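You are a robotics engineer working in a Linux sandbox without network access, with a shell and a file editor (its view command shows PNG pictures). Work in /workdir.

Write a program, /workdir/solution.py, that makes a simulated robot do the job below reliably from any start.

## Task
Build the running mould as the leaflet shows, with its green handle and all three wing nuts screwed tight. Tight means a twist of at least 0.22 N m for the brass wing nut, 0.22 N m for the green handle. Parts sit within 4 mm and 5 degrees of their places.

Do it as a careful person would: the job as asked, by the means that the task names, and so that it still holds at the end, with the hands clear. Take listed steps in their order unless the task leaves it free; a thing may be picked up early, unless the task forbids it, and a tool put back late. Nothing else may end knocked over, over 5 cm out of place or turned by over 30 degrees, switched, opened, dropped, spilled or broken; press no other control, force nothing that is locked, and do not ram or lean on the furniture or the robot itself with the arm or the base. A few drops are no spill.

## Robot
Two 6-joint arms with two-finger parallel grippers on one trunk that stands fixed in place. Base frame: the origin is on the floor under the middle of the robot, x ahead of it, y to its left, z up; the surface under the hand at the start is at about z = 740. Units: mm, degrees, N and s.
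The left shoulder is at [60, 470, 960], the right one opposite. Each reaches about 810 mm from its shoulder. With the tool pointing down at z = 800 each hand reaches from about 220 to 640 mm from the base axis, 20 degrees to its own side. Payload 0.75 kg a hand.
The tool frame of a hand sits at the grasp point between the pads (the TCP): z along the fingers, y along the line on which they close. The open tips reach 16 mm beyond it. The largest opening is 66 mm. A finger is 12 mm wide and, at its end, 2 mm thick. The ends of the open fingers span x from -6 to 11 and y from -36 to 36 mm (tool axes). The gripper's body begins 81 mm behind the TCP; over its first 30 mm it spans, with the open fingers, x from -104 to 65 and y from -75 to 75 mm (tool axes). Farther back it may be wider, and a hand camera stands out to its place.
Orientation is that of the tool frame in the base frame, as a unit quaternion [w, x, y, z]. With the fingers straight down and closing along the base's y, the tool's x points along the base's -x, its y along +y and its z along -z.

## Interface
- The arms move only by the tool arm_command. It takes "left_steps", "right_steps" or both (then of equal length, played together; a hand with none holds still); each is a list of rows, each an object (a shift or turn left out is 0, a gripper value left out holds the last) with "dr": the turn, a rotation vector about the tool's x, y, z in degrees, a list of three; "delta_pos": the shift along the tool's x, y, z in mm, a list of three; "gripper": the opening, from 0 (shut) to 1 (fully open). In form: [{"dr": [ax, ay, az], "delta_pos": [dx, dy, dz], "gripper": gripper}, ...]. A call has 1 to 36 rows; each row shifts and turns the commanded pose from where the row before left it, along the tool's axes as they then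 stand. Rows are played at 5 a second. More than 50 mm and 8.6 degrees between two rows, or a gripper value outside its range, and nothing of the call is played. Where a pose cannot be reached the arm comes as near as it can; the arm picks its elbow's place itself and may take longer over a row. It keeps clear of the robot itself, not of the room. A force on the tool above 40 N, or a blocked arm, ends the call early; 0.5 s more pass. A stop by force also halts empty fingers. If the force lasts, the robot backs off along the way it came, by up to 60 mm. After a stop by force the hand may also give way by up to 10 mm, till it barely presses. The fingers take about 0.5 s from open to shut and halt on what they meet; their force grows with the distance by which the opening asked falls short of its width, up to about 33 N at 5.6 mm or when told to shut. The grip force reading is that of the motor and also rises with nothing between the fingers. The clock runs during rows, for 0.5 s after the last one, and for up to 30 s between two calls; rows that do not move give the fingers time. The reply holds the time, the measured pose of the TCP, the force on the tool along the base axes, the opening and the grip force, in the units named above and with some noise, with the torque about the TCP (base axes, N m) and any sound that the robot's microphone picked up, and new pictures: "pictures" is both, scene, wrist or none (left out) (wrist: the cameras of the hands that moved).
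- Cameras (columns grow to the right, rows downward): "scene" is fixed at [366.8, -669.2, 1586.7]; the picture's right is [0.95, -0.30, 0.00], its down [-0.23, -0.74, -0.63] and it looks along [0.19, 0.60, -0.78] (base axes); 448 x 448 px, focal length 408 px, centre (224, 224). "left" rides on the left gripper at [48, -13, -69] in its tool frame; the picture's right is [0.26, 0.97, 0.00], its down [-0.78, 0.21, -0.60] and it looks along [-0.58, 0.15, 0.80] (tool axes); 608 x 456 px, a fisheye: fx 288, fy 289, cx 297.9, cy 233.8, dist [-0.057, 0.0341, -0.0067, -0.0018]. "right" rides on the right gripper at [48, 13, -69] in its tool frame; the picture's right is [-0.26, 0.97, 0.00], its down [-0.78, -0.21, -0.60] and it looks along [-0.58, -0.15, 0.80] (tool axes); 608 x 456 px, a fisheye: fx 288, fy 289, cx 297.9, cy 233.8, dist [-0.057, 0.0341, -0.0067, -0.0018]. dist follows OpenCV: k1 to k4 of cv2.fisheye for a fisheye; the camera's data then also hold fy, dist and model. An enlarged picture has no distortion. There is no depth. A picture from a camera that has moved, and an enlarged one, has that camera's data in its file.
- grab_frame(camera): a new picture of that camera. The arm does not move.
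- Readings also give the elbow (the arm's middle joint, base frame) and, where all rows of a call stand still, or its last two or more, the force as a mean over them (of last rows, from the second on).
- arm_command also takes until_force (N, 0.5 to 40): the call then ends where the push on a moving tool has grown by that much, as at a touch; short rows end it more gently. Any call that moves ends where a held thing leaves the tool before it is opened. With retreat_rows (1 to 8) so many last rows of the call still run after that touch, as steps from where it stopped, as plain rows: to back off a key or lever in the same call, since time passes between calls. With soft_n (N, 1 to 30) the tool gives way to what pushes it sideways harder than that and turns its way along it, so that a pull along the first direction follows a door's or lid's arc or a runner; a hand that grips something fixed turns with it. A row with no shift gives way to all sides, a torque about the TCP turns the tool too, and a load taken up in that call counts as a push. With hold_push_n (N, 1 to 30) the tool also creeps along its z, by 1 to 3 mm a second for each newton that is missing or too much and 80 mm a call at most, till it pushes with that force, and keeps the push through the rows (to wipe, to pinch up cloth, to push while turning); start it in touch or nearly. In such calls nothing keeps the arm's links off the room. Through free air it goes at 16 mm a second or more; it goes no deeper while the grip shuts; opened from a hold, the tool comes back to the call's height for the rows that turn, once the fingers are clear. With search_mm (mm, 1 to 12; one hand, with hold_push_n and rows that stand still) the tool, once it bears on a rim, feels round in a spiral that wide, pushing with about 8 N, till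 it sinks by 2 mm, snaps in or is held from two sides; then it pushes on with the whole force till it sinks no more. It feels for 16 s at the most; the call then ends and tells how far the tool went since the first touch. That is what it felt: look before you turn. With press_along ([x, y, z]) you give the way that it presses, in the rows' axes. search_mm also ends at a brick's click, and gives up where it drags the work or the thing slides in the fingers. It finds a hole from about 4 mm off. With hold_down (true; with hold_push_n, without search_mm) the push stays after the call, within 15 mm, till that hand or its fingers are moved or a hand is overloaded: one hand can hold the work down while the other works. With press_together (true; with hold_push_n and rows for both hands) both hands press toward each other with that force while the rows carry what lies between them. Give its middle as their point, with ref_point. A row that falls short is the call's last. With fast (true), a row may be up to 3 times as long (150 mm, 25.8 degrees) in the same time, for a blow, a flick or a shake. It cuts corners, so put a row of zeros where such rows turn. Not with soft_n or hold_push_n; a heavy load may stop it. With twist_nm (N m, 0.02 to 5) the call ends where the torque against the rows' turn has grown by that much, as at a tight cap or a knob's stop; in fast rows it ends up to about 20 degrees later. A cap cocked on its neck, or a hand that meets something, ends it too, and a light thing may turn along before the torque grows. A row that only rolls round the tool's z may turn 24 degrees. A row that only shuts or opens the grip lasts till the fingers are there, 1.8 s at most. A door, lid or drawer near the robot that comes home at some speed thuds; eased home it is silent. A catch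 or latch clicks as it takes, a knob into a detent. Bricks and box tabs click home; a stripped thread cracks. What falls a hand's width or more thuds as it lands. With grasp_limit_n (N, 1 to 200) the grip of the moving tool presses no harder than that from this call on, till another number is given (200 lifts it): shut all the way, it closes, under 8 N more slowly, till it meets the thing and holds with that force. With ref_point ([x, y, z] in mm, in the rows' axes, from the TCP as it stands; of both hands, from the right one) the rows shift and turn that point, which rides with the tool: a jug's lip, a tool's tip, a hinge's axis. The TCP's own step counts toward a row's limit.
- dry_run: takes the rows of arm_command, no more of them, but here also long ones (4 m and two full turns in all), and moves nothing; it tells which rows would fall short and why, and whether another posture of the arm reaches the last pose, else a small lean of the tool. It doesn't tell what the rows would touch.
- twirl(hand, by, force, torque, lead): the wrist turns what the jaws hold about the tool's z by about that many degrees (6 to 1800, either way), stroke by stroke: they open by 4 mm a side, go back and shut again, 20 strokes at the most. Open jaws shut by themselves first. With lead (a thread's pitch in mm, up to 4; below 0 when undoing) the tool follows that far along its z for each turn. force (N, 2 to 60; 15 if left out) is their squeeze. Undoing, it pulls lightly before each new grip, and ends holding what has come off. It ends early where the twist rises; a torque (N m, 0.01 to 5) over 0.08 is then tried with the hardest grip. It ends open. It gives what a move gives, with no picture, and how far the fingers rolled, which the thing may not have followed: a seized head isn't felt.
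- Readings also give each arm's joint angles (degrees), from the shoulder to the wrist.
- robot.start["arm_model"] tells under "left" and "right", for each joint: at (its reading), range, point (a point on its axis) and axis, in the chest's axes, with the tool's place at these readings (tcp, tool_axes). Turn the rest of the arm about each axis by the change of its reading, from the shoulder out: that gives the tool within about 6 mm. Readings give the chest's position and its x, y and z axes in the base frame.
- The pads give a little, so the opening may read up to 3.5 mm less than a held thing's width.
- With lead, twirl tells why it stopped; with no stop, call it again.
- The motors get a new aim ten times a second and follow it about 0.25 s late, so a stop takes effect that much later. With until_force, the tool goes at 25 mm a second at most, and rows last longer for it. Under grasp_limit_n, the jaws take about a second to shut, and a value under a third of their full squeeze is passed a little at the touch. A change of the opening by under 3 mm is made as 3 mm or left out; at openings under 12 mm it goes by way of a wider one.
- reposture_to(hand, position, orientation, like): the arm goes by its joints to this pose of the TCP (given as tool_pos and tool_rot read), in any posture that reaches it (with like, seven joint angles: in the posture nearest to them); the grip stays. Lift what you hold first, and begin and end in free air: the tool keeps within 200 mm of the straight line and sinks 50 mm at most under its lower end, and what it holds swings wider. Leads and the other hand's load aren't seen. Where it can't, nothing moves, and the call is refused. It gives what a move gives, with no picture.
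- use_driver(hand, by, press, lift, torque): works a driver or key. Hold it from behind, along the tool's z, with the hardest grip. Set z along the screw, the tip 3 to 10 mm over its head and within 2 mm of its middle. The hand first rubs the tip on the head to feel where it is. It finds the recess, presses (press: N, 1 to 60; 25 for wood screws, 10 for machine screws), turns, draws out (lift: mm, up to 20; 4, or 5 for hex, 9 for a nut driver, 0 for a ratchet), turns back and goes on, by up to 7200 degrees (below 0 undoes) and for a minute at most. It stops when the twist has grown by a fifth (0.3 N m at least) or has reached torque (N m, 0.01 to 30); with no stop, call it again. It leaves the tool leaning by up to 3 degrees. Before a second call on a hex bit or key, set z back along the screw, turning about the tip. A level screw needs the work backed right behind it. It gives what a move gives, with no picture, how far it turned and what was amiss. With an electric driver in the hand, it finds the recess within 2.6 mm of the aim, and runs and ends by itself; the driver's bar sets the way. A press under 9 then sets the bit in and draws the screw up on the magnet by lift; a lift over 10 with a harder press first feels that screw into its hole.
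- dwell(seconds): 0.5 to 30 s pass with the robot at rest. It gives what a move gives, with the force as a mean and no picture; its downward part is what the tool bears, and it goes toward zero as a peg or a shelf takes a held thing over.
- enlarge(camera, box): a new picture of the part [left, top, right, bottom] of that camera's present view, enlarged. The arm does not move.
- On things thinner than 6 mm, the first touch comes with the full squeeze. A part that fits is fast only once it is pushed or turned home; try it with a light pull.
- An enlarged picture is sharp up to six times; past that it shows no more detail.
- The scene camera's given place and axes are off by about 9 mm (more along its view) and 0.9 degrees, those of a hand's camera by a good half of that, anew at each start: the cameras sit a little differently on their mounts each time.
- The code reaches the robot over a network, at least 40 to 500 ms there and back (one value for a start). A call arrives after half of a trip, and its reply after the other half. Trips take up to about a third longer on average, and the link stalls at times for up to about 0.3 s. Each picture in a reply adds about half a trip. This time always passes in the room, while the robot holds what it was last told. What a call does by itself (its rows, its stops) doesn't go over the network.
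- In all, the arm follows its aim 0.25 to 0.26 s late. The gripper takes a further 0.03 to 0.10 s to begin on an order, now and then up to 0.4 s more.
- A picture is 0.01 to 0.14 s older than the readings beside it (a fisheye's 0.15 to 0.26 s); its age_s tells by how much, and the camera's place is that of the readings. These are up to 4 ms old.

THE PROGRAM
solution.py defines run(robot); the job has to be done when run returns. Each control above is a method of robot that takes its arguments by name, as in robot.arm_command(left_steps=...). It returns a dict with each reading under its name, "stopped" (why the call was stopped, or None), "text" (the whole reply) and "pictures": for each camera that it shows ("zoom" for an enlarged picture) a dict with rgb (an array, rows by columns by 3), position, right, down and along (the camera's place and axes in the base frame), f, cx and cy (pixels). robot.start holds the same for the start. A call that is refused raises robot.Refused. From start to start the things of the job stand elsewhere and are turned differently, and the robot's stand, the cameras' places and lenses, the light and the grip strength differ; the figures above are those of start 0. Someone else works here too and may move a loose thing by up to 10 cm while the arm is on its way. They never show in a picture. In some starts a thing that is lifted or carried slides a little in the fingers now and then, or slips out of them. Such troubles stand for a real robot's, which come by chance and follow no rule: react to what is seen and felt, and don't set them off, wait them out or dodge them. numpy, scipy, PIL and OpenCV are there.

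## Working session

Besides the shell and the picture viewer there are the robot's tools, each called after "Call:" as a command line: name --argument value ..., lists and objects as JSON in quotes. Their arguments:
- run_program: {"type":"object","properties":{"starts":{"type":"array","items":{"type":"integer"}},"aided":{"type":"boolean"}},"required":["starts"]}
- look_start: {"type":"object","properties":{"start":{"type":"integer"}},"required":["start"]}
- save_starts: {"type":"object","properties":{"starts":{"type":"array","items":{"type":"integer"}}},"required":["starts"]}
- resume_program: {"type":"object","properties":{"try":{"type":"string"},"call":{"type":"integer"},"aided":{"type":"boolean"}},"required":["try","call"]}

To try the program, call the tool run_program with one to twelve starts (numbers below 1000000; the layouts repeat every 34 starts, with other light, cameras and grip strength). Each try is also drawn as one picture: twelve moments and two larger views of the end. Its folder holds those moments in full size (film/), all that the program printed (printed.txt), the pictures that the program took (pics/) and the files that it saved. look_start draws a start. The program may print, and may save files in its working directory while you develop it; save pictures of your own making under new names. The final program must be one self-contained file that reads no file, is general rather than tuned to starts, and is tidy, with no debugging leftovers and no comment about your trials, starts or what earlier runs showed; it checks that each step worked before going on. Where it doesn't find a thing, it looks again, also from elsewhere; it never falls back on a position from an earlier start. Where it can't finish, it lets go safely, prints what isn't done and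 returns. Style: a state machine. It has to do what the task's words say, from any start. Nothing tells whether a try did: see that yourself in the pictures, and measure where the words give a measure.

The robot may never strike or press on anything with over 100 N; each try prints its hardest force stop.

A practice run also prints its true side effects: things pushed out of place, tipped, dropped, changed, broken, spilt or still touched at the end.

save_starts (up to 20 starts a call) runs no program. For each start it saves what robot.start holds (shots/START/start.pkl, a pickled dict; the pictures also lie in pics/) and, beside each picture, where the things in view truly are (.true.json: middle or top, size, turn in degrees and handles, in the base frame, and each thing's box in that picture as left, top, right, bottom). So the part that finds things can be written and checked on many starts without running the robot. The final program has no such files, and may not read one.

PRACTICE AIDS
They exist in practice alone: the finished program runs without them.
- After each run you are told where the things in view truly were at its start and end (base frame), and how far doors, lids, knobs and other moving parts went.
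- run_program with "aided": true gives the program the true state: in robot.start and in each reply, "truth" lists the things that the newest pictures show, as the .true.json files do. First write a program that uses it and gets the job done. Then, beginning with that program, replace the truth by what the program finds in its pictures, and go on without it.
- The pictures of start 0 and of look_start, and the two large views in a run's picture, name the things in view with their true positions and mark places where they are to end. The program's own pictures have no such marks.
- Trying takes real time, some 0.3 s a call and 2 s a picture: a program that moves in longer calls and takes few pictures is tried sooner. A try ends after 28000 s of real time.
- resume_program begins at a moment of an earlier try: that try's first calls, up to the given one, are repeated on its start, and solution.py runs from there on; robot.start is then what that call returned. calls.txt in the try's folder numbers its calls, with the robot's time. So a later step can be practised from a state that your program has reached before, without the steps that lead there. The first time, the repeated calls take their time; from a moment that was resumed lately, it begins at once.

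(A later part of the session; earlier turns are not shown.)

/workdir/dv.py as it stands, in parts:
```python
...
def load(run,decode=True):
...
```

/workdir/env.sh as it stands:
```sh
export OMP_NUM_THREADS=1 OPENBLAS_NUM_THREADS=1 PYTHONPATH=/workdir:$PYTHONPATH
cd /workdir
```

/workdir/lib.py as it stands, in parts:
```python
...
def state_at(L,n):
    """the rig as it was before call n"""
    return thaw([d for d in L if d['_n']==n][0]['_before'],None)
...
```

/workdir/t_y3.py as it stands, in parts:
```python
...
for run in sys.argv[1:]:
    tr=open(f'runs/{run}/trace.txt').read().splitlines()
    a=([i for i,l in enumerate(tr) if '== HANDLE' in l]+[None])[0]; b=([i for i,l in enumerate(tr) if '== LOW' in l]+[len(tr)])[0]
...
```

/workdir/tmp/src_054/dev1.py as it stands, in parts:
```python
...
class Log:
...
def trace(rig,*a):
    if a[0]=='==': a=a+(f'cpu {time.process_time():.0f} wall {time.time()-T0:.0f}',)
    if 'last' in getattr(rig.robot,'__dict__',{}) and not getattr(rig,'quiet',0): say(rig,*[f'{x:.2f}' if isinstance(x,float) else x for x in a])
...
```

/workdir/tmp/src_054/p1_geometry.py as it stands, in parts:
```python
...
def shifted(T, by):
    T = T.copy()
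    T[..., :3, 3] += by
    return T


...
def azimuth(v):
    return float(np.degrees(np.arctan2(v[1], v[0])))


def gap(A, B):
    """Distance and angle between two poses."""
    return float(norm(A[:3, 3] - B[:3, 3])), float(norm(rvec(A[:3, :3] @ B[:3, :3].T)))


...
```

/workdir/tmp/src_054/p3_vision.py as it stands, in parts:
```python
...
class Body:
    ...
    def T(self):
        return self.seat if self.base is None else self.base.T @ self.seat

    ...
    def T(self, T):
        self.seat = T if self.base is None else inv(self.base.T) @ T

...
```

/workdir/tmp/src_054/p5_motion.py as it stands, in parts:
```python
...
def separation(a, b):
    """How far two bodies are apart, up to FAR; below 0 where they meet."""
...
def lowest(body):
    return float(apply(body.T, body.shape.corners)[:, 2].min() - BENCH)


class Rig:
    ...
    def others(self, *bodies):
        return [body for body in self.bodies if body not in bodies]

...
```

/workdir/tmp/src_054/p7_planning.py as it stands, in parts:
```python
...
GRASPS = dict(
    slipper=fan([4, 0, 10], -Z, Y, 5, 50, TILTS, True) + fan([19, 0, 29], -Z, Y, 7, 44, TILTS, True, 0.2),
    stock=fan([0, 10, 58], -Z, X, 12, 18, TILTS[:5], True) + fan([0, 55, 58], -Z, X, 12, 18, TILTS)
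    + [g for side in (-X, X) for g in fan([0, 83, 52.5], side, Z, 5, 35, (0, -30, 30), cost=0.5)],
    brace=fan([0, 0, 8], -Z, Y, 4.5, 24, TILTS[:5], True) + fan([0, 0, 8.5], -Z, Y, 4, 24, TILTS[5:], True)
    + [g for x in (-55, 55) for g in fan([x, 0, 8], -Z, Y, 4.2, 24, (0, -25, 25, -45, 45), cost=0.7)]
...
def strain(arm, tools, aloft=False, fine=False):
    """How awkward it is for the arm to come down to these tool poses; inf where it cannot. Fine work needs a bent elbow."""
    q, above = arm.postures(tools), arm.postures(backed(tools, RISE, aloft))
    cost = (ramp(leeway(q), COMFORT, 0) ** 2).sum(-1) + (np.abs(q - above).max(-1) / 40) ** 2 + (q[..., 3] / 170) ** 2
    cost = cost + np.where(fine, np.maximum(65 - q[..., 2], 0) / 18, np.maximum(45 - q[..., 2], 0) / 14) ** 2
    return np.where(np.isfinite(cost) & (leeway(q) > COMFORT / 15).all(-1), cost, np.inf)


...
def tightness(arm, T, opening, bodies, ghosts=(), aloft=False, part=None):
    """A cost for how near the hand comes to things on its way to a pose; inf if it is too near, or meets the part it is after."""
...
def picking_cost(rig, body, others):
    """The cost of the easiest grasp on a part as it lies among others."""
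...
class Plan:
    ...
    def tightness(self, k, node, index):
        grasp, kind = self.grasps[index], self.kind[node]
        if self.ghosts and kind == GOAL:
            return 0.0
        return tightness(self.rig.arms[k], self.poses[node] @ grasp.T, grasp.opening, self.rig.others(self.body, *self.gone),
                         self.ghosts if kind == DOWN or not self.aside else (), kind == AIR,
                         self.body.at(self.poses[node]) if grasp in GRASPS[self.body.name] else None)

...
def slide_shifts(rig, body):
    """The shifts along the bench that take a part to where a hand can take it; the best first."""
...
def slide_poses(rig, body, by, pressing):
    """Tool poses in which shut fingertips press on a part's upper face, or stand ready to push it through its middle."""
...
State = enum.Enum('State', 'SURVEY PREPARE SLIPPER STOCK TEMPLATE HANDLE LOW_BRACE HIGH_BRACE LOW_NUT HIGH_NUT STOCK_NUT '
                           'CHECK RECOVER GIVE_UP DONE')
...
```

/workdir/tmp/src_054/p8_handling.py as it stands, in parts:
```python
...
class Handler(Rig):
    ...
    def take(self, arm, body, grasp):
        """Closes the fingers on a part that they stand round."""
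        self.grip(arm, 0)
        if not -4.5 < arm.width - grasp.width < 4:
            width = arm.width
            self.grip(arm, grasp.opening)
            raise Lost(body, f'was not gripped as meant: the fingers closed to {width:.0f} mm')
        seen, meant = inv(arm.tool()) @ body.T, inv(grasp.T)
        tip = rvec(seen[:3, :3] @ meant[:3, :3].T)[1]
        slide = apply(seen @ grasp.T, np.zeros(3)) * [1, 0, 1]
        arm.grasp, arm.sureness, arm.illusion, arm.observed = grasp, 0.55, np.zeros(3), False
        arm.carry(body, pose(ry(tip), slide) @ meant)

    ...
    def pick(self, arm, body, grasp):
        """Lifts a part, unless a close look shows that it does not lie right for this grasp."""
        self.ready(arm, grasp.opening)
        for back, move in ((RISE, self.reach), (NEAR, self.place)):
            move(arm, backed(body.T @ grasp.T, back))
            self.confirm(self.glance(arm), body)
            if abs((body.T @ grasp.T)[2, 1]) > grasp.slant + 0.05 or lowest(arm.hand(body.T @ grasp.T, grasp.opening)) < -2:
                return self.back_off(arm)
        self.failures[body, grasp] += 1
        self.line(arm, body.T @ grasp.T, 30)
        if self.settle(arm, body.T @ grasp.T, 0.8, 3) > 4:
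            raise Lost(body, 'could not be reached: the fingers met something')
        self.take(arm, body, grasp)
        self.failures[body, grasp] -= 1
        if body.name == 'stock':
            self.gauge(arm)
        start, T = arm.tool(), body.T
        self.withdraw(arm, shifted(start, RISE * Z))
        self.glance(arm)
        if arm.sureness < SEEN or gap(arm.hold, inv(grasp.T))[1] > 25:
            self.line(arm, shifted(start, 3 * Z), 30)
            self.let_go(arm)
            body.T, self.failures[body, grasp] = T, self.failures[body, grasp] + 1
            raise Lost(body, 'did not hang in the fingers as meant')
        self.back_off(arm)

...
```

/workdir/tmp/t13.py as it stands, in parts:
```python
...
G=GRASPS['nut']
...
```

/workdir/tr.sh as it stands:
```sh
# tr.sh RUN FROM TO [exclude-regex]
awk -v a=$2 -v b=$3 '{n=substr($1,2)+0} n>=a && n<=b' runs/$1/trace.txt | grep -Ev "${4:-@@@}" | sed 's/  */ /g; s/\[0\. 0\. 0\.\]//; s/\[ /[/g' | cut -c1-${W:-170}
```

```bash
. /workdir/env.sh; cd /workdir; cat src/p5_motion.py; cat lib.py; cat sv.py; cat t_m2.py
```

```text
# ---------------------------------------------------------------- moving about

PARK = np.array([-30, -35, 120, 0, 90, 0.0])
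SURVEY = np.array([[-13, -14, 129, -21, 51, -59], [-6, -12, 127, -20, 54, -106], [-5, 18, 94, -23, 56, -52],
                   [41, 24, 92, -63, 80, -106], [42, 43, 61, -53, 98, -128], [56, 45, 51, -42, 54, -128],
                   [33, 28, 76, -24, 52, -148], [36, 17, 106, 65, 56, 9], [55, 10, 99, -9, 79, 41],
                   [15, 17, 82, 6, 64, 149], [-12, 10, 108, 55, 35, 133]], float)
FAR = 40.0
TRUNK = Body('trunk', Shape().block((0, 187), (-900, 900), (700, 847)).done(2000), np.eye(4))


class Setback(Exception):
    """A move that did not work; the state machine looks again and tries once more."""


class Stopped(Setback):
    """The robot has ended a move early."""


class Lost(Setback):
    """A part is not where it was taken to be."""

    def __init__(self, body, why):
        super().__init__(f'the {body.name} {why}')
        self.body = body


def separation(a, b):
    """How far two bodies are apart, up to FAR; below 0 where they meet."""
    least = FAR
    if norm(a.centre - b.centre) < a.shape.radius + b.shape.radius + FAR:
        for one, other in ((a, b), (b, a)):
            points = apply(inv(other.T) @ one.T, one.shape.skin)
            points = points[(np.abs(points - other.shape.centre) < other.shape.half + FAR).all(1)]
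            if len(points):
                least = min(least, float(other.shape.distance(points).min()))
    return least


def limb_gap(limbs, body):
    if norm(limbs - body.centre).min() > body.shape.radius + LIMB + FAR:
        return FAR
    return float(body.shape.distance(apply(inv(body.T), limbs)).min() - LIMB)


def arm_gap(arm, q, moving, other, their_q):
    """How near an arm and the bodies that move with it come to the other arm."""
    limbs, theirs, their_hand = arm.limbs(q), other.limbs(their_q), other.hand(other.tool(their_q))
    return min(norm(limbs[:, None] - theirs).min() - 2 * LIMB, limb_gap(limbs, their_hand),
               *(min(limb_gap(theirs, body), separation(body, their_hand)) for body in moving))


def room(arm, q, moving, bodies):
    """How near an arm and the bodies that move with it come to the robot's trunk and to these bodies on the bench."""
    limbs = arm.limbs(q)
    least = min(limbs[:, 2].min() - LIMB - BENCH, *(separation(part, TRUNK) for part in moving))
    for body in bodies:
        least = min(least, *(separation(part, body) for part in moving), limb_gap(limbs, body))
    return float(least)


def lowest(body):
    return float(apply(body.T, body.shape.corners)[:, 2].min() - BENCH)


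class Rig:
    """Both arms and the things on the bench: moves that keep clear of them, and pictures."""

    def __init__(self, robot):
        self.robot = robot
        self.arms = [Arm(name, robot.start) for name in ('left', 'right')]
        self.bodies, self.reserved, self.bench = [], [], None
        self.failures = collections.Counter()
        self.random = np.random.default_rng(0)

    def other(self, arm):
        return self.arms[arm is self.arms[0]]

    def others(self, *bodies):
        return [body for body in self.bodies if body not in bodies]

    def named(self, name):
        return [body for body in self.bodies if body.name == name]

    def call(self, control, **arguments):
        try:
            reply = getattr(self.robot, control)(**arguments)
        except self.robot.Refused as refusal:
            raise Setback(f'{control} was refused: {refusal}') from refusal
        if 'left_tool_pos' in reply:
            for arm in self.arms:
                arm.read(reply)
                if arm.load:
                    arm.load.T = arm.tool() @ arm.hold
        return reply

    def dropped(self, arm):
        """The setback of a load that has gone; till it is found, it is taken to lie right below."""
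        body, arm.load = arm.load, None
        body.T = shifted(body.T, -lowest(body) * Z)
        return Lost(body, 'has slipped out of the fingers')

    def play(self, arm, aims, **options):
        """Sends the arm's aim through these joint angles, one row each. A stop makes both arms lose their aims."""
        aims = [aim for a, b in zip([arm.aim] + aims, aims) for aim in arm.bridge(a, b)]
        for first in range(0, len(aims), 36):
            why = 'refused'
            try:
                reply = self.call('arm_command', **{arm.name + '_steps': [arm.row(aim) for aim in aims[first:first + 36]]}, **options)
                why = reply['stopped'] or 'out of reach' * ('out of reach' in reply['text'])
            finally:
                for each in self.arms if why else []:
                    each.push, each.adrift = 0.0, True
                    each.told(each.aim_for(each.q))
            if 'left the tool' in why:
                if arm.load:
                    raise self.dropped(arm)
                return
            if why:
                raise Stopped(f'the {arm.name} arm was stopped: {why}')

    def follow(self, arm, path, pace=1.0, relax=True):
        """Leads the readings through these postures, at this share of the full speed.

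        Relaxed, the arm ends with no strain on its joints' friction, so that it stays where it is.
        """
        aims, start = [], arm.q
        for goal in path:
            count = int(np.ceil(arm.effort(start, goal) / pace))
            way = np.clip((goal - start) / 0.06, -1, 1)
            shares = np.linspace(0, 1, max(count, 1) + 1)[1:]
            if goal is path[-1] and count > 1:
                shares = np.r_[shares[:-1], 1 - 0.45 / count, 1 - 0.12 / count, 1]
            aims += [arm.aim_for(q, way) for q in start + shares[:, None] * (goal - start)]
            start = goal
        self.play(arm, aims + aims[-1:] + [aims[-1], arm.aim_for(start)] * relax)

    def resume(self, arm):
        """Tells the arm its aim anew, as after a stop; it has to stand in free air."""
        arm.told(arm.aim_for(arm.q))
        self.call('reposture_to', hand=arm.name, position=arm.sent[:3, 3].tolist(), like=np.insert(arm.aim, 2, 0).tolist(),
                  orientation=Rotation.from_matrix(arm.sent[:3, :3]).as_quat()[[3, 0, 1, 2]].tolist())
        arm.adrift = False

    def posture(self, arm, T):
        q = arm.postures(T)
        if np.isnan(q).any():
            raise Setback(f'the {arm.name} arm cannot reach {T[:3, 3].round()}')
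        return q

    def line(self, arm, T, speed=60.0):
        """Moves the tool straight to a pose at so many mm a second."""
        start = arm.tool()
        count = int(max(np.array(gap(start, T)) / [15, 6])) + 1
        path = [self.posture(arm, blend(start, T, share)) for share in np.linspace(0, 1, count + 1)[1:]]
        if np.abs(np.diff([arm.q] + path, axis=0)).max() > 60:
            raise Setback(f'the {arm.name} wrist would have to flip')
        self.follow(arm, path, speed / 225)

    def settle(self, arm, T, within=0.8, tries=5, tips=circle(15, 3, 10)):
        """Corrects the aim till these points of the tool stand where they are at T; tells the miss."""
        goal = self.posture(arm, T)
        for attempt in range(tries + 1):
            miss = norm((apply(arm.tool(), tips) - apply(T, tips)) * [1, 1, 0.6]).max()
            if miss < within or attempt == tries:
                return miss
            self.follow(arm, [arm.spared(goal)], 0.2)

    def view(self, arm):
        picture = self.call('grab_frame', camera=arm.name)['pictures'][arm.name]
        view = View(picture, arm.camera(), [arm.hand(whole=False), self.other(arm).hand()])
        view.arm, view.q, view.width = arm, arm.q, arm.width
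        return view

    def clearance(self, arm, q):
        """How near the arm and its load come to the bench, the things on it and the other arm."""
        T, other = arm.tool(q), self.other(arm)
        moving = [arm.hand(T)] + ([arm.load.at(T @ arm.hold)] if arm.load else [])
        return min(room(arm, q, moving, self.others(arm.load)), *map(lowest, moving), arm_gap(arm, q, moving, other, other.q))

    def passable(self, arm, path, ends, margin):
        """Whether a path keeps the margin, or near its ends no less than they have."""
        counts = [int(3 * arm.effort(a, b)) + 2 for a, b in zip(path, path[1:])]
        steps = np.vstack([np.linspace(a, b, n)[1:] for a, b, n in zip(path, path[1:], counts)])
        if min((ry(q[1]) @ (UPPER_ARM + ry(q[2]) @ Z * FOREARM))[0] for q in steps) < OUTREACH - 20:
            return False
        for index in self.random.permutation(len(steps) - 1):
            needed = min(margin, ends[0] + 2 * index - 1, ends[1] + 2 * (len(steps) - index - 2) - 1)
            if self.clearance(arm, steps[index]) < needed:
                return False
        return True

    def route(self, arm, goal):
        """Postures that lead to the goal over and round everything."""
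        ends = self.clearance(arm, arm.q), self.clearance(arm, goal)
        for margin in (30, 15):
            for attempt in range(40):
                rise = (0, 50, 100, 170)[attempt % 4]
                via = [arm.raised(arm.q, rise), arm.raised(goal, rise)] if rise else []
                if attempt >= 4:
                    middle = (arm.q + goal) / 2 + self.random.normal(size=6) * [10, 0, 0, 20, 20, 30]
                    middle[1:3] += self.random.uniform(0, 0.8, 2) * (PARK - middle)[1:3]
                    via.insert(len(via) // 2, np.clip(middle, LIMITS[:, 0] + 10, LIMITS[:, 1] - 10))
                if self.passable(arm, [arm.q] + via + [goal], ends, margin):
                    return via + [goal]
        raise Setback(f'no free way for the {arm.name} arm')

    def go(self, arm, goal):
        if (arm.adrift or np.abs(arm.aim - arm.aim_for(arm.q)).max() > 1.3) and self.clearance(arm, arm.q) > 10:
            self.resume(arm)
        if np.abs(goal - arm.q).max() > 1.5:
            self.follow(arm, self.route(arm, goal), 0.7 if arm.load else 1.0)

    def grip(self, arm, opening, **options):
        arm.opening = float(np.clip(opening, 0, OPEN))
        self.play(arm, [arm.aim] * 3, **options)

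    def survey(self, vary=0.0):
        """Pictures of the whole bench from high above it, in postures varied by so many degrees."""
        views = []
        for arm in self.arms:
            self.go(arm, PARK)
        for arm in [arm for arm in self.arms if not arm.load]:
            for q in SURVEY:
                self.follow(arm, [q + vary * self.random.uniform(-1, 1, 6) * [0.5, 0, 0, 1, 1, 2]])
                self.play(arm, [arm.aim] * 2)
                views.append(self.view(arm))
            self.follow(arm, [PARK])
        return views


import sys,pickle,glob,json,time
sys.path.insert(0,'/workdir')
import dv
for f in sorted(glob.glob('/workdir/src/p[1-9]*.py')): exec(compile(open(f).read(),f,'exec'))
def draw(v,bodies,col=(255,255,0),k=2,hide=None):
    im=cv2.resize(dv.bright(v.rgb),None,fx=k,fy=k,interpolation=cv2.INTER_CUBIC)
    for b in bodies:
        i,sh,e=edge_points(v,b,hide or bodies,5/k)
        for u in (v.project(apply(b.T,e[:,0]+sh[:,None]*(e[:,1]-e[:,0])))+0.5)*k-0.5: cv2.circle(im,tuple((u*8).round().astype(int)),4,col,-1,cv2.LINE_AA,3)
    return im
def survey_of(run):
    L=dv.load(run); arms={h:Arm(h,L[0]) for h in('left','right')}; E,VT=pickle.load(open(f'/workdir/runs/{run}/cal.pkl','rb'))
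    for a,e in zip(arms.values(),E): a.errors=e
    V=[]
    for d,(h,q,T) in zip([d for d in L if d['_name']=='grab_frame'],VT):
        a=arms[h]; v=View(d['pictures'][h],T,[a.hand(T@inv(a.eye()),66,False)]); v.arm,v.q,v.width=a,q,66; V.append(v)
    return list(arms.values()),V,L
NAMES={'drying plaster roundel':'decor','cornice sample':'decor2','mould slipper':'slipper','mould stock':'stock','zinc template':'template','red brace':'brace','green handle':'handle','brass wing nut':'nut','template rest':'rest','leaflet':'leaflet'}
def truth_of(L):
    out=[]
    for d in L:
        for t in d.get('truth') or []:
            if not any(t['name']==o['name'] and norm(np.subtract(t['centre'],o['centre']))<8 for o in out): out.append(t)
    return out
RUNS=sorted(r.split('/')[-1] for r in glob.glob('/workdir/runs/009_*')+glob.glob('/workdir/runs/010_*')+glob.glob('/workdir/runs/017_*')+glob.glob('/workdir/runs/018_*'))
RUNS.sort(key=lambda r:int(r.split('start')[1]))
exec(open('/workdir/src/dev1.py').read())
def state_at(L,n):
    """the rig as it was before call n"""
    return thaw([d for d in L if d['_n']==n][0]['_before'],None)
def view_at(L,n):
    d=[d for d in L if d['_n']==n][0]; rig=thaw(d['_before'],None); h=d['_kw']['camera']; arm=[a for a in rig.arms if a.name==h][0]
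    if 'left_tool_pos' in d: arm.read(d)
    if d['_name']=='grab_frame':
        p=d['pictures'][h]; q=arm.q; v=View(p,arm.camera(q),[arm.hand(arm.tool(q),whole=False),rig.other(arm).hand()])
    else:
        p=d['pictures']['zoom']; q=arm.q; v=View(p,arm.camera(q)@inv(arm.chain(q)[2]@arm.mount)@picture_pose(p),[arm.hand(arm.tool(q),whole=False),rig.other(arm).hand()])
    v.arm,v.q,v.width=arm,q,arm.width
    return v,rig
def rig_of(run):
    import os
    f=f'/workdir/tmp/rig_{run}.pkl'
    if not os.path.exists(f):
        A,V,L=survey_of(run); rig=Builder.__new__(Builder); rig.robot=Log.__new__(Log); rig.arms=A; rig.random=np.random.default_rng(0)
        rig.bodies=[Body(n,SHAPES[n],T) for n,T in pickle.load(open(f'/workdir/tmp/det_{run}.pkl','rb'))]
        rig.bench=bench_outline(V); rig.reserved=[]
        for a in A: a.read(L[70]); a.told(a.aim_for(a.q)); a.adrift=True
        open(f,'wb').write(freeze(rig))
    rig=thaw(open(f,'rb').read(),Log.__new__(Log)); rig.failures=collections.Counter()
    return rig
"""python sv.py RUN n1 n2 ... : draws the views of these calls with the state that followed"""
from lib import *
run=sys.argv[1]; L=dv.load(run); ims=[]; ns=[int(n) for n in sys.argv[2:] if n[0]!='-']; raw='-r' in sys.argv
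for n in ns:
    v,rig=view_at(L,n)
    later=[d for d in L if d['_n']==n+1]
    if later: rig=thaw(later[0]['_before'],None)
    for a in rig.arms:
        if a.load: a.load.T=a.tool(v.q if a.name==v.arm.name else None)@a.hold
    im=draw(v,[] if raw else [b for b in rig.bodies if b.name!='leaflet'],k=2)
    if v.lens is not None and '-f' not in sys.argv: im=im[150:850,250:950]
    ims.append(cv2.resize(im,(700,int(700*im.shape[0]/im.shape[1])),interpolation=cv2.INTER_AREA))
dv.save('tmp/a.png',ims,2 if len(ims)<5 else 3,1.0 if len(ims)<5 else 0.72,ns)
"""python t_m2.py RUN a b names.. : true moves of things"""
from lib import *
L=dv.load(sys.argv[1],False); last={}; a,b=int(sys.argv[2]),int(sys.argv[3]); names=sys.argv[4:]
for d in L:
    if d['_n']>b: break
    for t in d.get('truth') or []:
        k=NAMES[t['name']]
        if k in names:
            v=(tuple(t['centre']),t['yaw'],t.get('tilt'))
            if v not in last and d['_n']>=a: print(d['_n'],d['_name'][:4],''.join(k[0] for k in d['_kw'] if 'steps' in k),k,*v,'L',d.get('left_tool_pos'),d.get('left_width'),'R',d.get('right_tool_pos'),d.get('right_width'))
            last[v]=1
```

```bash
. /workdir/env.sh; cd /workdir; grep -n "==\|Lost\|Stuck\|Setback\|Stopped\|doubt\|slid" runs/054_start42/trace.txt | cut -c1-200; tail -30 runs/054_start42/trace.txt | cut -c1-200; timeout 200 python t_m2.py 054_start42 60 2000 nut | cut -c1-150 | awk 'NR<4 || /748|74[0-9]/' | tail -20
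```

```text
1:[0] == SURVEY cpu 0 wall 0
4:[72] == PREPARE cpu 63 wall 387
7:[72] == SLIPPER cpu 103 wall 608
22:[124] == STOCK cpu 132 wall 767
55:[217] == TEMPLATE cpu 136 wall 911
94:[355] == HANDLE cpu 145 wall 1155
456:[1061] == LOW_BRACE cpu 183 wall 2617
485:[1153] == HIGH_BRACE cpu 190 wall 2747
510:[1231] == LOW_NUT cpu 196 wall 2878
586:[1447] == HIGH_NUT cpu 206 wall 3304
603:[1506] Lost screw_on:2732>start_thread:2394>present:2356>bring:2100>pick:1986>confirm:1842 : the nut is not where it was
604:[1506] == RECOVER cpu 213 wall 3400
607:[1584] doubt leaflet 0.54 0.52 [ 0.11 -0.13 -0.02 -0.06 -0.15 -0.03]
608:[1584] doubt nut 0.00 0.57 [40.71 57.05  0.19  2.63 -1.78 -2.5 ]
609:[1584] == HIGH_NUT cpu 222 wall 3513
611:[1584] Stuck screw_on:2732>start_thread:2394>present:2356>bring:2093>slide:2060 : there is no free way to move the nut
612:[1584] == RECOVER cpu 235 wall 3527
615:[1663] doubt nut 0.54 0.56 [ -0.06   0.05   0.05  -3.05  -6.18 179.86]
616:[1663] == HIGH_NUT cpu 243 wall 3653
618:[1663] Stuck screw_on:2732>start_thread:2394>present:2356>bring:2093>slide:2060 : there is no free way to move the nut
619:[1663] == RECOVER cpu 255 wall 3665
622:[1742] doubt nut 0.53 0.55 [   0.09   -0.28    0.2    -0.08    4.43 -179.51]
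623:[1742] == HIGH_NUT cpu 263 wall 3795
625:[1742] Stuck screw_on:2732>start_thread:2394>present:2356>bring:2093>slide:2060 : there is no free way to move the nut
626:[1742] == GIVE_UP cpu 276 wall 3808
[1491] inspect nut 0.62 [-0.4   0.55  0.52 -0.07 -0.06  0.24] 39.60 [0. 0. 0.]
[1491] nut rD(260,-80|t0) lD(260,-80|t0) lG(406,151|t0)
[1494] inspect nut 0.57 [ 0.03 -0.04  0.01  0.22  0.16  0.18] 39.60 [0. 0. 0.]
[1500] confirm nut 0.60 [ 0.16 -0.35 -0.35 -1.23  1.64  0.98]
[1500] nut lS(260,-80|t2) lG(406,151|t0)
[1506] confirm nut 0.01 [ 1.31 -0.33  0.   -0.02 -0.17 -4.62]
[1506] Lost screw_on:2732>start_thread:2394>present:2356>bring:2100>pick:1986>confirm:1842 : the nut is not where it was
[1506] == RECOVER cpu 213 wall 3400
[1584] track 0.77 1288 [ 0.02  0.01 -0.09 -0.01] stock yaw 0.88
[1584] in place? 0.13 [ 0.03 -0.15  3.85]
[1584] doubt leaflet 0.54 0.52 [ 0.11 -0.13 -0.02 -0.06 -0.15 -0.03]
[1584] doubt nut 0.00 0.57 [40.71 57.05  0.19  2.63 -1.78 -2.5 ]
[1584] == HIGH_NUT cpu 222 wall 3513
[1584] nut 
[1584] Stuck screw_on:2732>start_thread:2394>present:2356>bring:2093>slide:2060 : there is no free way to move the nut
[1584] == RECOVER cpu 235 wall 3527
[1663] track 0.73 2321 [ 0.11 -0.02 -0.14 -0.  ] stock yaw 0.88
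[1663] in place? 0.09 [ 0.86 -0.45  2.71]
[1663] doubt nut 0.54 0.56 [ -0.06   0.05   0.05  -3.05  -6.18 179.86]
[1663] == HIGH_NUT cpu 243 wall 3653
[1663] nut 
[1663] Stuck screw_on:2732>start_thread:2394>present:2356>bring:2093>slide:2060 : there is no free way to move the nut
[1663] == RECOVER cpu 255 wall 3665
[1742] track 0.70 1971 [-0.09 -0.09  0.08  0.03] stock yaw 0.88
[1742] in place? 0.12 [-0.32  0.26  3.56]
[1742] doubt nut 0.53 0.55 [   0.09   -0.28    0.2    -0.08    4.43 -179.51]
[1742] == HIGH_NUT cpu 263 wall 3795
[1742] nut 
[1742] Stuck screw_on:2732>start_thread:2394>present:2356>bring:2093>slide:2060 : there is no free way to move the nut
[1742] == GIVE_UP cpu 276 wall 3808
1245 arm_ r nut (448.0, -368.0, 748.0) 108.0 97 L [228.2, 566.6, 1069.4] 56.4 R [446.3, -372.9, 762.3] 8.7
1246 arm_ r nut (446.0, -369.0, 794.0) 107.0 97 L [228.2, 566.6, 1069.4] 56.4 R [444.3, -372.7, 808.9] 8.7
1247 arm_ r nut (447.0, -369.0, 794.0) 107.0 97 L [228.2, 566.6, 1069.3] 56.4 R [444.4, -372.7, 808.9] 8.7
1280 arm_ l nut (298.0, -195.0, 749.0) -179.0 0 L [295.0, -186.3, 761.8] 57.6 R [227.3, -566.0, 1069.0] 27.9
1459 arm_ r nut (379.0, -175.0, 748.0) 20.0 90 L [227.3, 567.2, 1068.1] 0.0 R [394.5, -184.6, 766.1] 39.6
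1470 arm_ r nut (377.0, -195.0, 749.0) -120.0 0 L [227.6, 567.0, 1068.0] 0.0 R [392.0, -197.7, 769.0] 57.6
1497 arm_ r nut (257.0, -76.0, 749.0) -89.0 0 L [227.6, 566.9, 1068.2] 0.0 R [255.6, -76.0, 766.8] 57.6
1503 arm_ l nut (297.0, -19.0, 749.0) -91.0 0 L [259.1, -69.7, 807.1] 58.2 R [228.6, -566.5, 1068.3] 57.6
```

```bash
. /workdir/env.sh; cd /workdir; for r in 57 58 60 61 63 64 65 66 67; do echo "--- $r"; grep "Lost\|Stuck\|Setback\|Stopped\|doubt\|slide " runs/054_start$r/trace.txt | cut -c1-210; done
```

```text
--- 57
[770] Lost screw_on:2732>start_thread:2394>present:2356>bring:2100>pick:1986>confirm:1842 : the nut is not where it was
[848] doubt nut 0.00 0.67 [-54.27  -4.5   -0.23  16.5   -3.45  -0.35]
--- 58
[1233] Lost screw_on:2732>start_thread:2394>present:2356>bring:2100>pick:1986>confirm:1842 : the nut is not where it was
[1312] doubt leaflet 0.52 0.51 [ 0.07 -0.27 -0.01 -0.16 -0.11 -0.05]
[1312] doubt nut 0.00 0.61 [-79.77   5.59   3.12  26.06 -18.01 -23.8 ]
--- 60
[99] slide brace right [-50.   0.   0.] 25.92 True
[336] Lost screw_on:2732>start_thread:2394>present:2356>bring:2100>pick:1998>withdraw:1919>line:959>follow:937>play:918 : the handle has slipped out of the fingers
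[416] doubt handle 0.00 0.69 [  66.82 -133.01    9.48  -27.35  -74.72  -73.49]
[449] Lost screw_on:2732>start_thread:2394>present:2356>bring:2100>pick:1998>withdraw:1919>line:959>follow:937>play:918 : the handle has slipped out of the fingers
[530] doubt handle 0.00 0.51 [ -9.24 -78.7   44.27 136.82 116.03   0.27]
[534] Lost screw_on:2732>start_thread:2394>present:2356>bring:2100>pick:1986>confirm:1842 : the handle is not where it was
[615] doubt handle 0.00 0.54 [  38.36   69.58   -0.34    0.84    0.41 -171.63]
[1600] slide nut right [-35.36 -35.36   0.  ] 31.71 False
--- 61
[1067] Lost screw_on:2732>start_thread:2394>present:2356>bring:2100>pick:1986>confirm:1842 : the nut is not where it was
[1145] doubt nut 0.00 0.64 [ -51.55  -28.97    1.76    0.03   -1.12 -177.45]
--- 63
[209] Lost set_slipper:2719>make_room:2708>put_aside:2712>put:2017>place:1913>line:959>follow:937>play:918 : the nut has slipped out of the fingers
[290] doubt nut 0.00 0.68 [  80.09   64.55   10.88   82.83 -128.25  -91.05]
[290] doubt nut 0.54 0.55 [   0.19    0.12    0.     -0.92   -5.1  -179.89]
[392] Lost put_on:2725>bring:2100>pick:1998>withdraw:1919>line:959>follow:937>play:918 : the template has slipped out of the fingers
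[472] doubt template 0.20 0.66 [ -2.99 -25.52  -2.2   -9.91  -1.19  -2.01]
[491] Lost put_on:2725>bring:2104>hand_over:2038>reach:1910>go:1013>follow:937>play:918 : the template has slipped out of the fingers
[572] doubt template 0.30 0.58 [ 10.78  13.13 -21.29  15.31  13.32   2.69]
[572] doubt nut 0.53 0.52 [ 0.14 -0.04  0.14  0.29 -0.94 -0.19]
[1040] Lost put_on:2725>bring:2100>pick:1998>withdraw:1919>line:959>follow:937>play:918 : the brace has slipped out of the fingers
[1120] doubt nut 0.54 0.55 [-0.15  0.09 -0.12  0.73  0.37  0.07]
--- 64
--- 65
--- 66
[143] Lost set_slipper:2719>make_room:2708>put_aside:2711>bring:2100>pick:1998>withdraw:1919>line:959>follow:937>play:918 : the nut has slipped out of the fingers
[223] doubt nut 0.54 0.72 [ -0.39  -0.14   4.62  23.09 -20.18   1.34]
--- 67
```

```bash
. /workdir/env.sh; cd /workdir; cat top.py; cat > t_a.py <<'E'
from lib import *
L=dv.load('054_start42',False); rig=state_at(L,1586); rig.robot=Log.__new__(Log)
for b in rig.bodies: print(b.name,b.T[:3,3].round(),azimuth(b.T[:3,0]).round(),bool(b.base))
nut=rig.parts[State.HIGH_NUT]
print([ (b.name,round(separation(nut,b))) for b in rig.others(nut)])
print(picking_cost(rig,nut,rig.others(nut)))
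t=time.time(); S=slide_shifts(rig,nut); print(np.array(S).round(),time.time()-t)
for by in S[:12]:
    tools=np.array(list(slide_poses(rig,nut,by,False))).reshape(-1,4,4)
    options = [(cost, arm, T) for arm in rig.arms for cost, T in zip(sum(strain(arm, shifted(tools, share * by), fine=True) for share in (0, 0.5, 1)), tools) if np.isfinite(cost)]
    print(by.round(),len(tools),len(options),sorted(max(tightness(arm, shifted(T, share * by), 0, rig.others(nut), part=None if share else nut) for share in (0, 0.3, 0.6, 1)) for c,arm,T in options[:60])[:3])
E
timeout 300 python t_a.py; timeout 100 python sv.py 054_start42 1584 1580 -f
```

```text
from lib import *
def top(rig,site=None,title='',k=0.5):
    im=np.full((int(900*k),int(1400*k),3),30,np.uint8)
    px=lambda P:np.rint(np.c_[(700-P[:,1])*k,(1000-P[:,0])*k]).astype(np.int32)
    cv2.fillConvexPoly(im,cv2.convexHull(px(rig.bench.corners)),(40,80,90))
    col=dict(slipper=(200,170,120),stock=(220,200,100),template=(220,220,220),brace=(220,60,60),nut=(255,200,0),handle=(60,200,60),rest=(150,110,70),leaflet=(255,255,255))
    for b in rig.bodies:
        for h in b.shape.hulls: cv2.fillConvexPoly(im,cv2.convexHull(px(apply(b.T,h))),col[b.name])
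    if site is not None:
        for b in ghosts(site):
            for h in b.shape.hulls: cv2.polylines(im,[cv2.convexHull(px(apply(b.T,h)))],True,(0,255,255),1)
    for a in rig.arms: cv2.circle(im,tuple(px(a.shoulder[None])[0]),int(590*k),(120,120,255),1)
    cv2.putText(im,str(title),(5,20),0,0.7,(255,255,0),2)
    return im
if __name__=='__main__':
    ims=[]
    for run in RUNS:
        n=int(run.split('start')[1])
        if eval(sys.argv[1]):
            rig=rig_of(run); rig.__class__=Job
            ims.append(top(rig,sites(rig,rig.slipper)[0][0],n)[30:400,40:660])
    dv.save('tmp/a.png',ims,2,1.0,['']*len(ims))Traceback (most recent call last):
  File "/workdir/t_a.py", line 3, in <module>
    for b in rig.bodies: print(b.name,b.T[:3,3].round(),azimuth(b.T[:3,0]).round(),bool(b.base))
                                                        ^^^^^^^^^^^^^^^^^^^^^^^^
AttributeError: 'float' object has no attribute 'round'
Traceback (most recent call last):
  File "/workdir/sv.py", line 5, in <module>
    v,rig=view_at(L,n)
          ~~~~~~~^^^^^
  File "/workdir/lib.py", line 32, in view_at
    d=[d for d in L if d['_n']==n][0]; rig=thaw(d['_before'],None); h=d['_kw']['camera']; arm=[a for a in rig.arms if a.name==h][0]
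                                                                      ~~~~~~~~^^^^^^^^^^
KeyError: 'camera'
```

```bash
. /workdir/env.sh; cd /workdir; sed -i 's/azimuth(b.T\[:3,0\]).round()/round(azimuth(b.T[:3,0]))/' t_a.py; timeout 300 python t_a.py; grep -n grab runs/054_start42/calls.txt | awk -F: '$1>1565 && $1<1590' | cut -c1-80
```

```text
leaflet [764.  16. 740.] -90 False
stock [390.  41. 740.] 87 True
slipper [398.  41. 740.] 86 False
brace [332.  99. 824.] 35 True
brace [324. -10. 812.] -42 True
template [390.  41. 740.] 87 True
rest [391. 385. 740.] 101 False
handle [390.  41. 812.] -165 True
nut [390. -69. 823.] 54 True
nut [301. -23. 740.] -91 False
nut [ 236. -395.  747.] -110 False
[('leaflet', 40), ('stock', 40), ('slipper', 40), ('brace', 40), ('brace', 40), ('template', 39), ('rest', 40), ('handle', 40), ('nut', 40), ('nut', 40)]
inf
[[  -0.  -80.    0.]
 [ -31.  -74.    0.]
 [ -57.  -57.    0.]
 [  -0. -120.    0.]
 [ -46. -111.    0.]
 [  -0. -160.    0.]
 [ -61. -148.    0.]
 [  61. -148.    0.]
 [ -35.  -35.    0.]
 [ -85.  -85.    0.]
 [  31.  -74.    0.]
 [  19.  -46.    0.]
 [  46. -111.    0.]] 1.7615814208984375
[ -0. -80.   0.] 232 289 [inf, inf, inf]
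[-31. -74.   0.] 108 152 [inf, inf, inf]
[-57. -57.   0.] 136 162 [inf, inf, inf]
[  -0. -120.    0.] 204 198 [inf, inf, inf]
[ -46. -111.    0.] 131 148 [inf, inf, inf]
[  -0. -160.    0.] 209 175 [inf, inf, inf]
[ -61. -148.    0.] 99 92 [inf, inf, inf]
[  61. -148.    0.] 112 89 [inf, inf, inf]
[-35. -35.   0.] 124 155 [inf, inf, inf]
[-85. -85.   0.] 160 205 [inf, inf, inf]
[ 31. -74.   0.] 129 152 [inf, inf, inf]
[ 19. -46.   0.] 108 146 [inf, inf, inf]
1568:1568 2507.1 s grab_frame
1571:1571 2514.1 s grab_frame
1574:1574 2518.6 s grab_frame
1578:1578 2530.7 s grab_frame
1581:1581 2536.2 s grab_frame
1584:1584 2540.9 s grab_frame
1588:1588 2572.2 s grab_frame
```

```bash
. /workdir/env.sh; cd /workdir; bash tr.sh 054_start60 322 336; bash tr.sh 054_start60 416 449;  bash tr.sh 054_start60 530 535; timeout 200 python t_m2.py 054_start60 320 620 handle | cut -c1-150; echo; bash tr.sh 054_start66 130 143;  timeout 200 python t_m2.py 054_start66 130 225 nut | cut -c1-150
```

```text
[325] confirm handle 0.88 [1.75 -0.37 0.15 -0.05 0.2 -8.94]
[325] handle rS(502,-200|t0) rG(308,-62|t0)
[329] confirm handle 0.77 [-0.79 0.39 0.17 -0.2 0.25 0.91]
[332] confirm handle 0.75 [0.04 0.53 -0.27 0.24 -0.24 0.67]
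[336] Lost screw_on:2732>start_thread:2394>present:2356>bring:2100>pick:1998>withdraw:1919>line:959>follow:937>play:918 : the handle has slipped out of the fingers
[336] == RECOVER cpu 147 wall 1154
[416] track 0.75 1717 [0.05 0.04 -0.1 0. ] stock yaw -0.11
[416] in place? 0.07 [0.04 -1.07 4.18]
[416] doubt handle 0.00 0.69 [66.82 -133.01 9.48 -27.35 -74.72 -73.49]
[416] == HANDLE cpu 154 wall 1275
[416] handle rS(569,-332|t51) rD(540,-280|t22) rD(540,-280|t0) rG(308,-62|t0)
[420] confirm handle 0.81 [0.41 0.46 1.1 -1.19 -0.89 -0.23]
[423] confirm handle 0.85 [-0.2 -0.46 0.48 -0.75 -0.6 -0.42]
[429] inspect handle 0.86 [-0.13 0.37 0.19 -0.15 0.47 -0.09] 34.40 
[429] handle rD(540,-280|t22) rD(540,-280|t0) rG(308,-62|t0)
[433] inspect handle 0.86 [-0.37 0.22 -0.17 -0.23 -0.73 -0.23] 34.40 
[439] confirm handle 0.87 [-0.26 -0.09 -0.29 0.82 0.92 3.46]
[439] handle rS(540,-280|t1) rG(308,-62|t0)
[443] confirm handle 0.80 [0.93 0.65 0.24 0.12 -0.27 -1.05]
[446] confirm handle 0.77 [0.28 -0.38 0.34 -0.7 -0.5 1.64]
[449] Lost screw_on:2732>start_thread:2394>present:2356>bring:2100>pick:1998>withdraw:1919>line:959>follow:937>play:918 : the handle has slipped out of the fingers
[449] == RECOVER cpu 158 wall 1341
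[530] track 0.74 1706 [0.09 0.09 0.06 -0. ] stock yaw -0.31
[530] in place? 0.06 [0.03 -0.3 1.6 ]
[530] doubt handle 0.00 0.51 [-9.24 -78.7 44.27 136.82 116.03 0.27]
[530] == HANDLE cpu 165 wall 1457
[530] handle rS(531,-360|t45) rD(529,-261|t58) rD(529,-261|t39) rD(540,-280|t38) rD(540,-280|t0) rG(308,-62|t0)
[534] confirm handle 0.00 [-2.3 -0.87 0.04 0.84 1.26 0.11]
[534] Lost screw_on:2732>start_thread:2394>present:2356>bring:2100>pick:1986>confirm:1842 : the handle is not where it was
[534] == RECOVER cpu 166 wall 1466
320 arm_ r handle (500.0, -199.0, 768.0) -39.0 1 L [226.8, 566.3, 1068.1] 39.9 R [508.5, -206.6, 788.2] 34.3
321 arm_ r handle (500.0, -200.0, 762.0) -38.0 1 L [226.8, 566.3, 1068.0] 39.9 R [508.7, -207.2, 782.4] 34.3
322 arm_ r handle (501.0, -200.0, 762.0) -38.0 0 L [226.9, 566.3, 1068.0] 39.9 R [508.2, -207.6, 782.5] 53.4
335 arm_ r handle (501.0, -199.0, 762.0) -38.0 0 L [226.9, 566.3, 1068.0] 39.9 R [500.3, -199.9, 781.3] 34.3
336 arm_ r handle (559.0, -312.0, 756.0) -4.0 75 L [226.9, 566.3, 1068.0] 39.9 R [500.7, -199.6, 826.6] 0.0
337 repo  handle (559.0, -312.0, 756.0) -5.0 75 L [226.6, 566.1, 1068.0] 39.9 R [500.6, -199.7, 826.5] 0.0
426 arm_ r handle (558.0, -313.0, 757.0) -5.0 75 L [227.4, 567.0, 1068.4] 39.9 R [547.9, -307.2, 761.8] 34.4
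427 arm_ r handle (558.0, -313.0, 801.0) -5.0 75 L [227.4, 567.0, 1068.4] 39.9 R [547.9, -307.2, 806.0] 34.4
430 arm_ r handle (541.0, -295.0, 851.0) 128.0 14 L [227.4, 567.0, 1068.4] 39.9 R [533.1, -293.4, 863.6] 34.4
431 arm_ r handle (540.0, -278.0, 807.0) 173.0 1 L [227.4, 567.0, 1068.4] 39.9 R [533.5, -279.5, 821.0] 34.4
434 arm_ r handle (541.0, -279.0, 769.0) 173.0 0 L [227.4, 567.0, 1068.4] 39.9 R [533.9, -280.5, 783.3] 34.4
435 arm_ r handle (540.0, -280.0, 762.0) 172.0 0 L [227.4, 567.0, 1068.4] 39.9 R [533.8, -281.3, 776.3] 34.4
448 arm_ r handle (541.0, -281.0, 762.0) 172.0 0 L [227.4, 567.0, 1068.4] 39.9 R [541.1, -281.5, 780.3] 34.4
449 arm_ r handle (532.0, -359.0, 762.0) 173.0 179 L [227.4, 567.0, 1068.4] 39.9 R [541.2, -281.5, 826.5] 0.0
450 repo  handle (532.0, -360.0, 762.0) 173.0 180 L [227.4, 567.0, 1068.4] 39.9 R [541.3, -281.4, 826.5] 0.0
532 arm_ r handle (570.0, -289.0, 762.0) -152.0 180 L [227.1, 566.8, 1068.2] 39.9 R [525.1, -354.5, 797.8] 52.5

[131] confirm nut 0.58 [0.35 0.53 0.17 1.17 -1.09 0.22]
[137] confirm nut 0.65 [0.36 -0.51 -0.58 -2.26 1.79 -0.69]
[143] Lost set_slipper:2719>make_room:2708>put_aside:2711>bring:2100>pick:1998>withdraw:1919>line:959>follow:937>play:918 : the nut has slipped out of the fingers
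[143] == RECOVER cpu 127 wall 817
142 arm_ l nut (521.0, 9.0, 748.0) -49.0 90 L [521.9, 15.0, 761.8] 8.5 R [226.8, -567.2, 1066.9] 65.8
143 arm_ l nut (522.0, 9.0, 746.0) -44.0 121 L [524.2, 13.9, 811.0] 0.0 R [226.8, -567.2, 1066.8] 65.8
```

```bash
. /workdir/env.sh; cd /workdir; cat > t_b.py <<'E'
"""all losses in runs: grasp used, width"""
from lib import *
import re
for run in sys.argv[1:]:
    lines=[l for l in open(f'runs/{run}/trace.txt') if 'slipped out' in l or 'not hang' in l or 'not gripped' in l]
    if not lines: continue
    L=dv.load(run,False); D={d['_n']:d for d in L}
    for l in lines:
        n=int(l[1:l.index(']')]); rig=state_at(L,n)
        for a in rig.arms:
            if a.load:
                g=a.grasp; G=GRASPS[a.load.name]; i=int(np.argmin([gap(x.T,g.T)[0]+gap(x.T,g.T)[1] for x in G]))
                print(run,n,a.load.name,'grasp',i,'w',G[i].width,'cost',round(G[i].cost,2),'read',round(a.width,1),'z',round(lowest(a.load)),l.split(':')[0].split()[-1],'>'.join(re.findall(r'>(\w+):',l)[-5:-2]),'|',D[n]['stopped'])
E
timeout 550 python t_b.py $(ls runs | grep "^049\|^054") | cut -c1-220
```

```text
049_start36 1118 nut grasp 31 w 11 cost 1.0 read 8.6 z -1 screw_on pick>withdraw>line | stopped in row 5 (right hand): the held thing left the tool; the commanded pose is now the measured one
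049_start36 1417 nut grasp 3 w 41 cost 0.22 read 39.6 z 45 screw_on put>reach>go | stopped in row 7 (right hand): the held thing left the tool; the commanded pose is now the measured one
049_start36 1533 nut grasp 5 w 41 cost 0.22 read 39.6 z 142 screw_on put>reach>go | stopped in row 14 (left hand): the held thing left the tool; the commanded pose is now the measured one
049_start44 806 nut grasp 30 w 11 cost 1.0 read 8.6 z -1 screw_on pick>withdraw>line | stopped in row 5 (right hand): the held thing left the tool; the commanded pose is now the measured one
049_start44 897 nut grasp 41 w 9.5 cost 1.4 read 8.6 z -1 screw_on pick>withdraw>line | stopped in row 6 (right hand): the held thing left the tool; the commanded pose is now the measured one
049_start46 1148 nut grasp 31 w 11 cost 1.0 read 8.6 z -1 screw_on pick>withdraw>line | stopped in row 5 (right hand): the held thing left the tool; the commanded pose is now the measured one
049_start49 503 handle grasp 7 w 36 cost 0.19 read 34.5 z 45 screw_on put>reach>go | stopped in row 5 (right hand): the held thing left the tool; the commanded pose is now the measured one
054_start56 88 slipper grasp 1 w 50 cost 0.0 read 49.7 z 42 set_slipper put>reach>go | stopped in row 6 (right hand): the held thing left the tool; the commanded pose is now the measured one
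054_start60 336 handle grasp 1 w 36 cost 0 read 34.3 z 0 screw_on pick>withdraw>line | stopped in row 7 (right hand): the held thing left the tool; the commanded pose is now the measured one
054_start60 449 handle grasp 0 w 36 cost 0 read 34.4 z 0 screw_on pick>withdraw>line | stopped in row 6 (right hand): the held thing left the tool; the commanded pose is now the measured one
054_start63 209 nut grasp 4 w 41 cost 0.22 read 39.8 z 45 set_slipper put>place>line | stopped in row 6 (right hand): the held thing left the tool; the commanded pose is now the measured one
054_start63 392 template grasp 74 w 41 cost 0.0 read 39.8 z 2 put_on pick>withdraw>line | stopped in row 7 (left hand): the held thing left the tool; the commanded pose is now the measured one
054_start63 491 template grasp 74 w 41 cost 0.0 read 41.0 z 45 put_on hand_over>reach>go | stopped in row 6 (left hand): the held thing left the tool; the commanded pose is now the measured one
054_start63 1040 brace grasp 1 w 24 cost 0.0 read 23.0 z 0 put_on pick>withdraw>line | stopped in row 6 (right hand): the held thing left the tool; the commanded pose is now the measured one
054_start66 143 nut grasp 39 w 11 cost 1.15 read 8.5 z -1 set_slipper pick>withdraw>line | stopped in row 6 (left hand): the held thing left the tool; the commanded pose is now the measured one
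```

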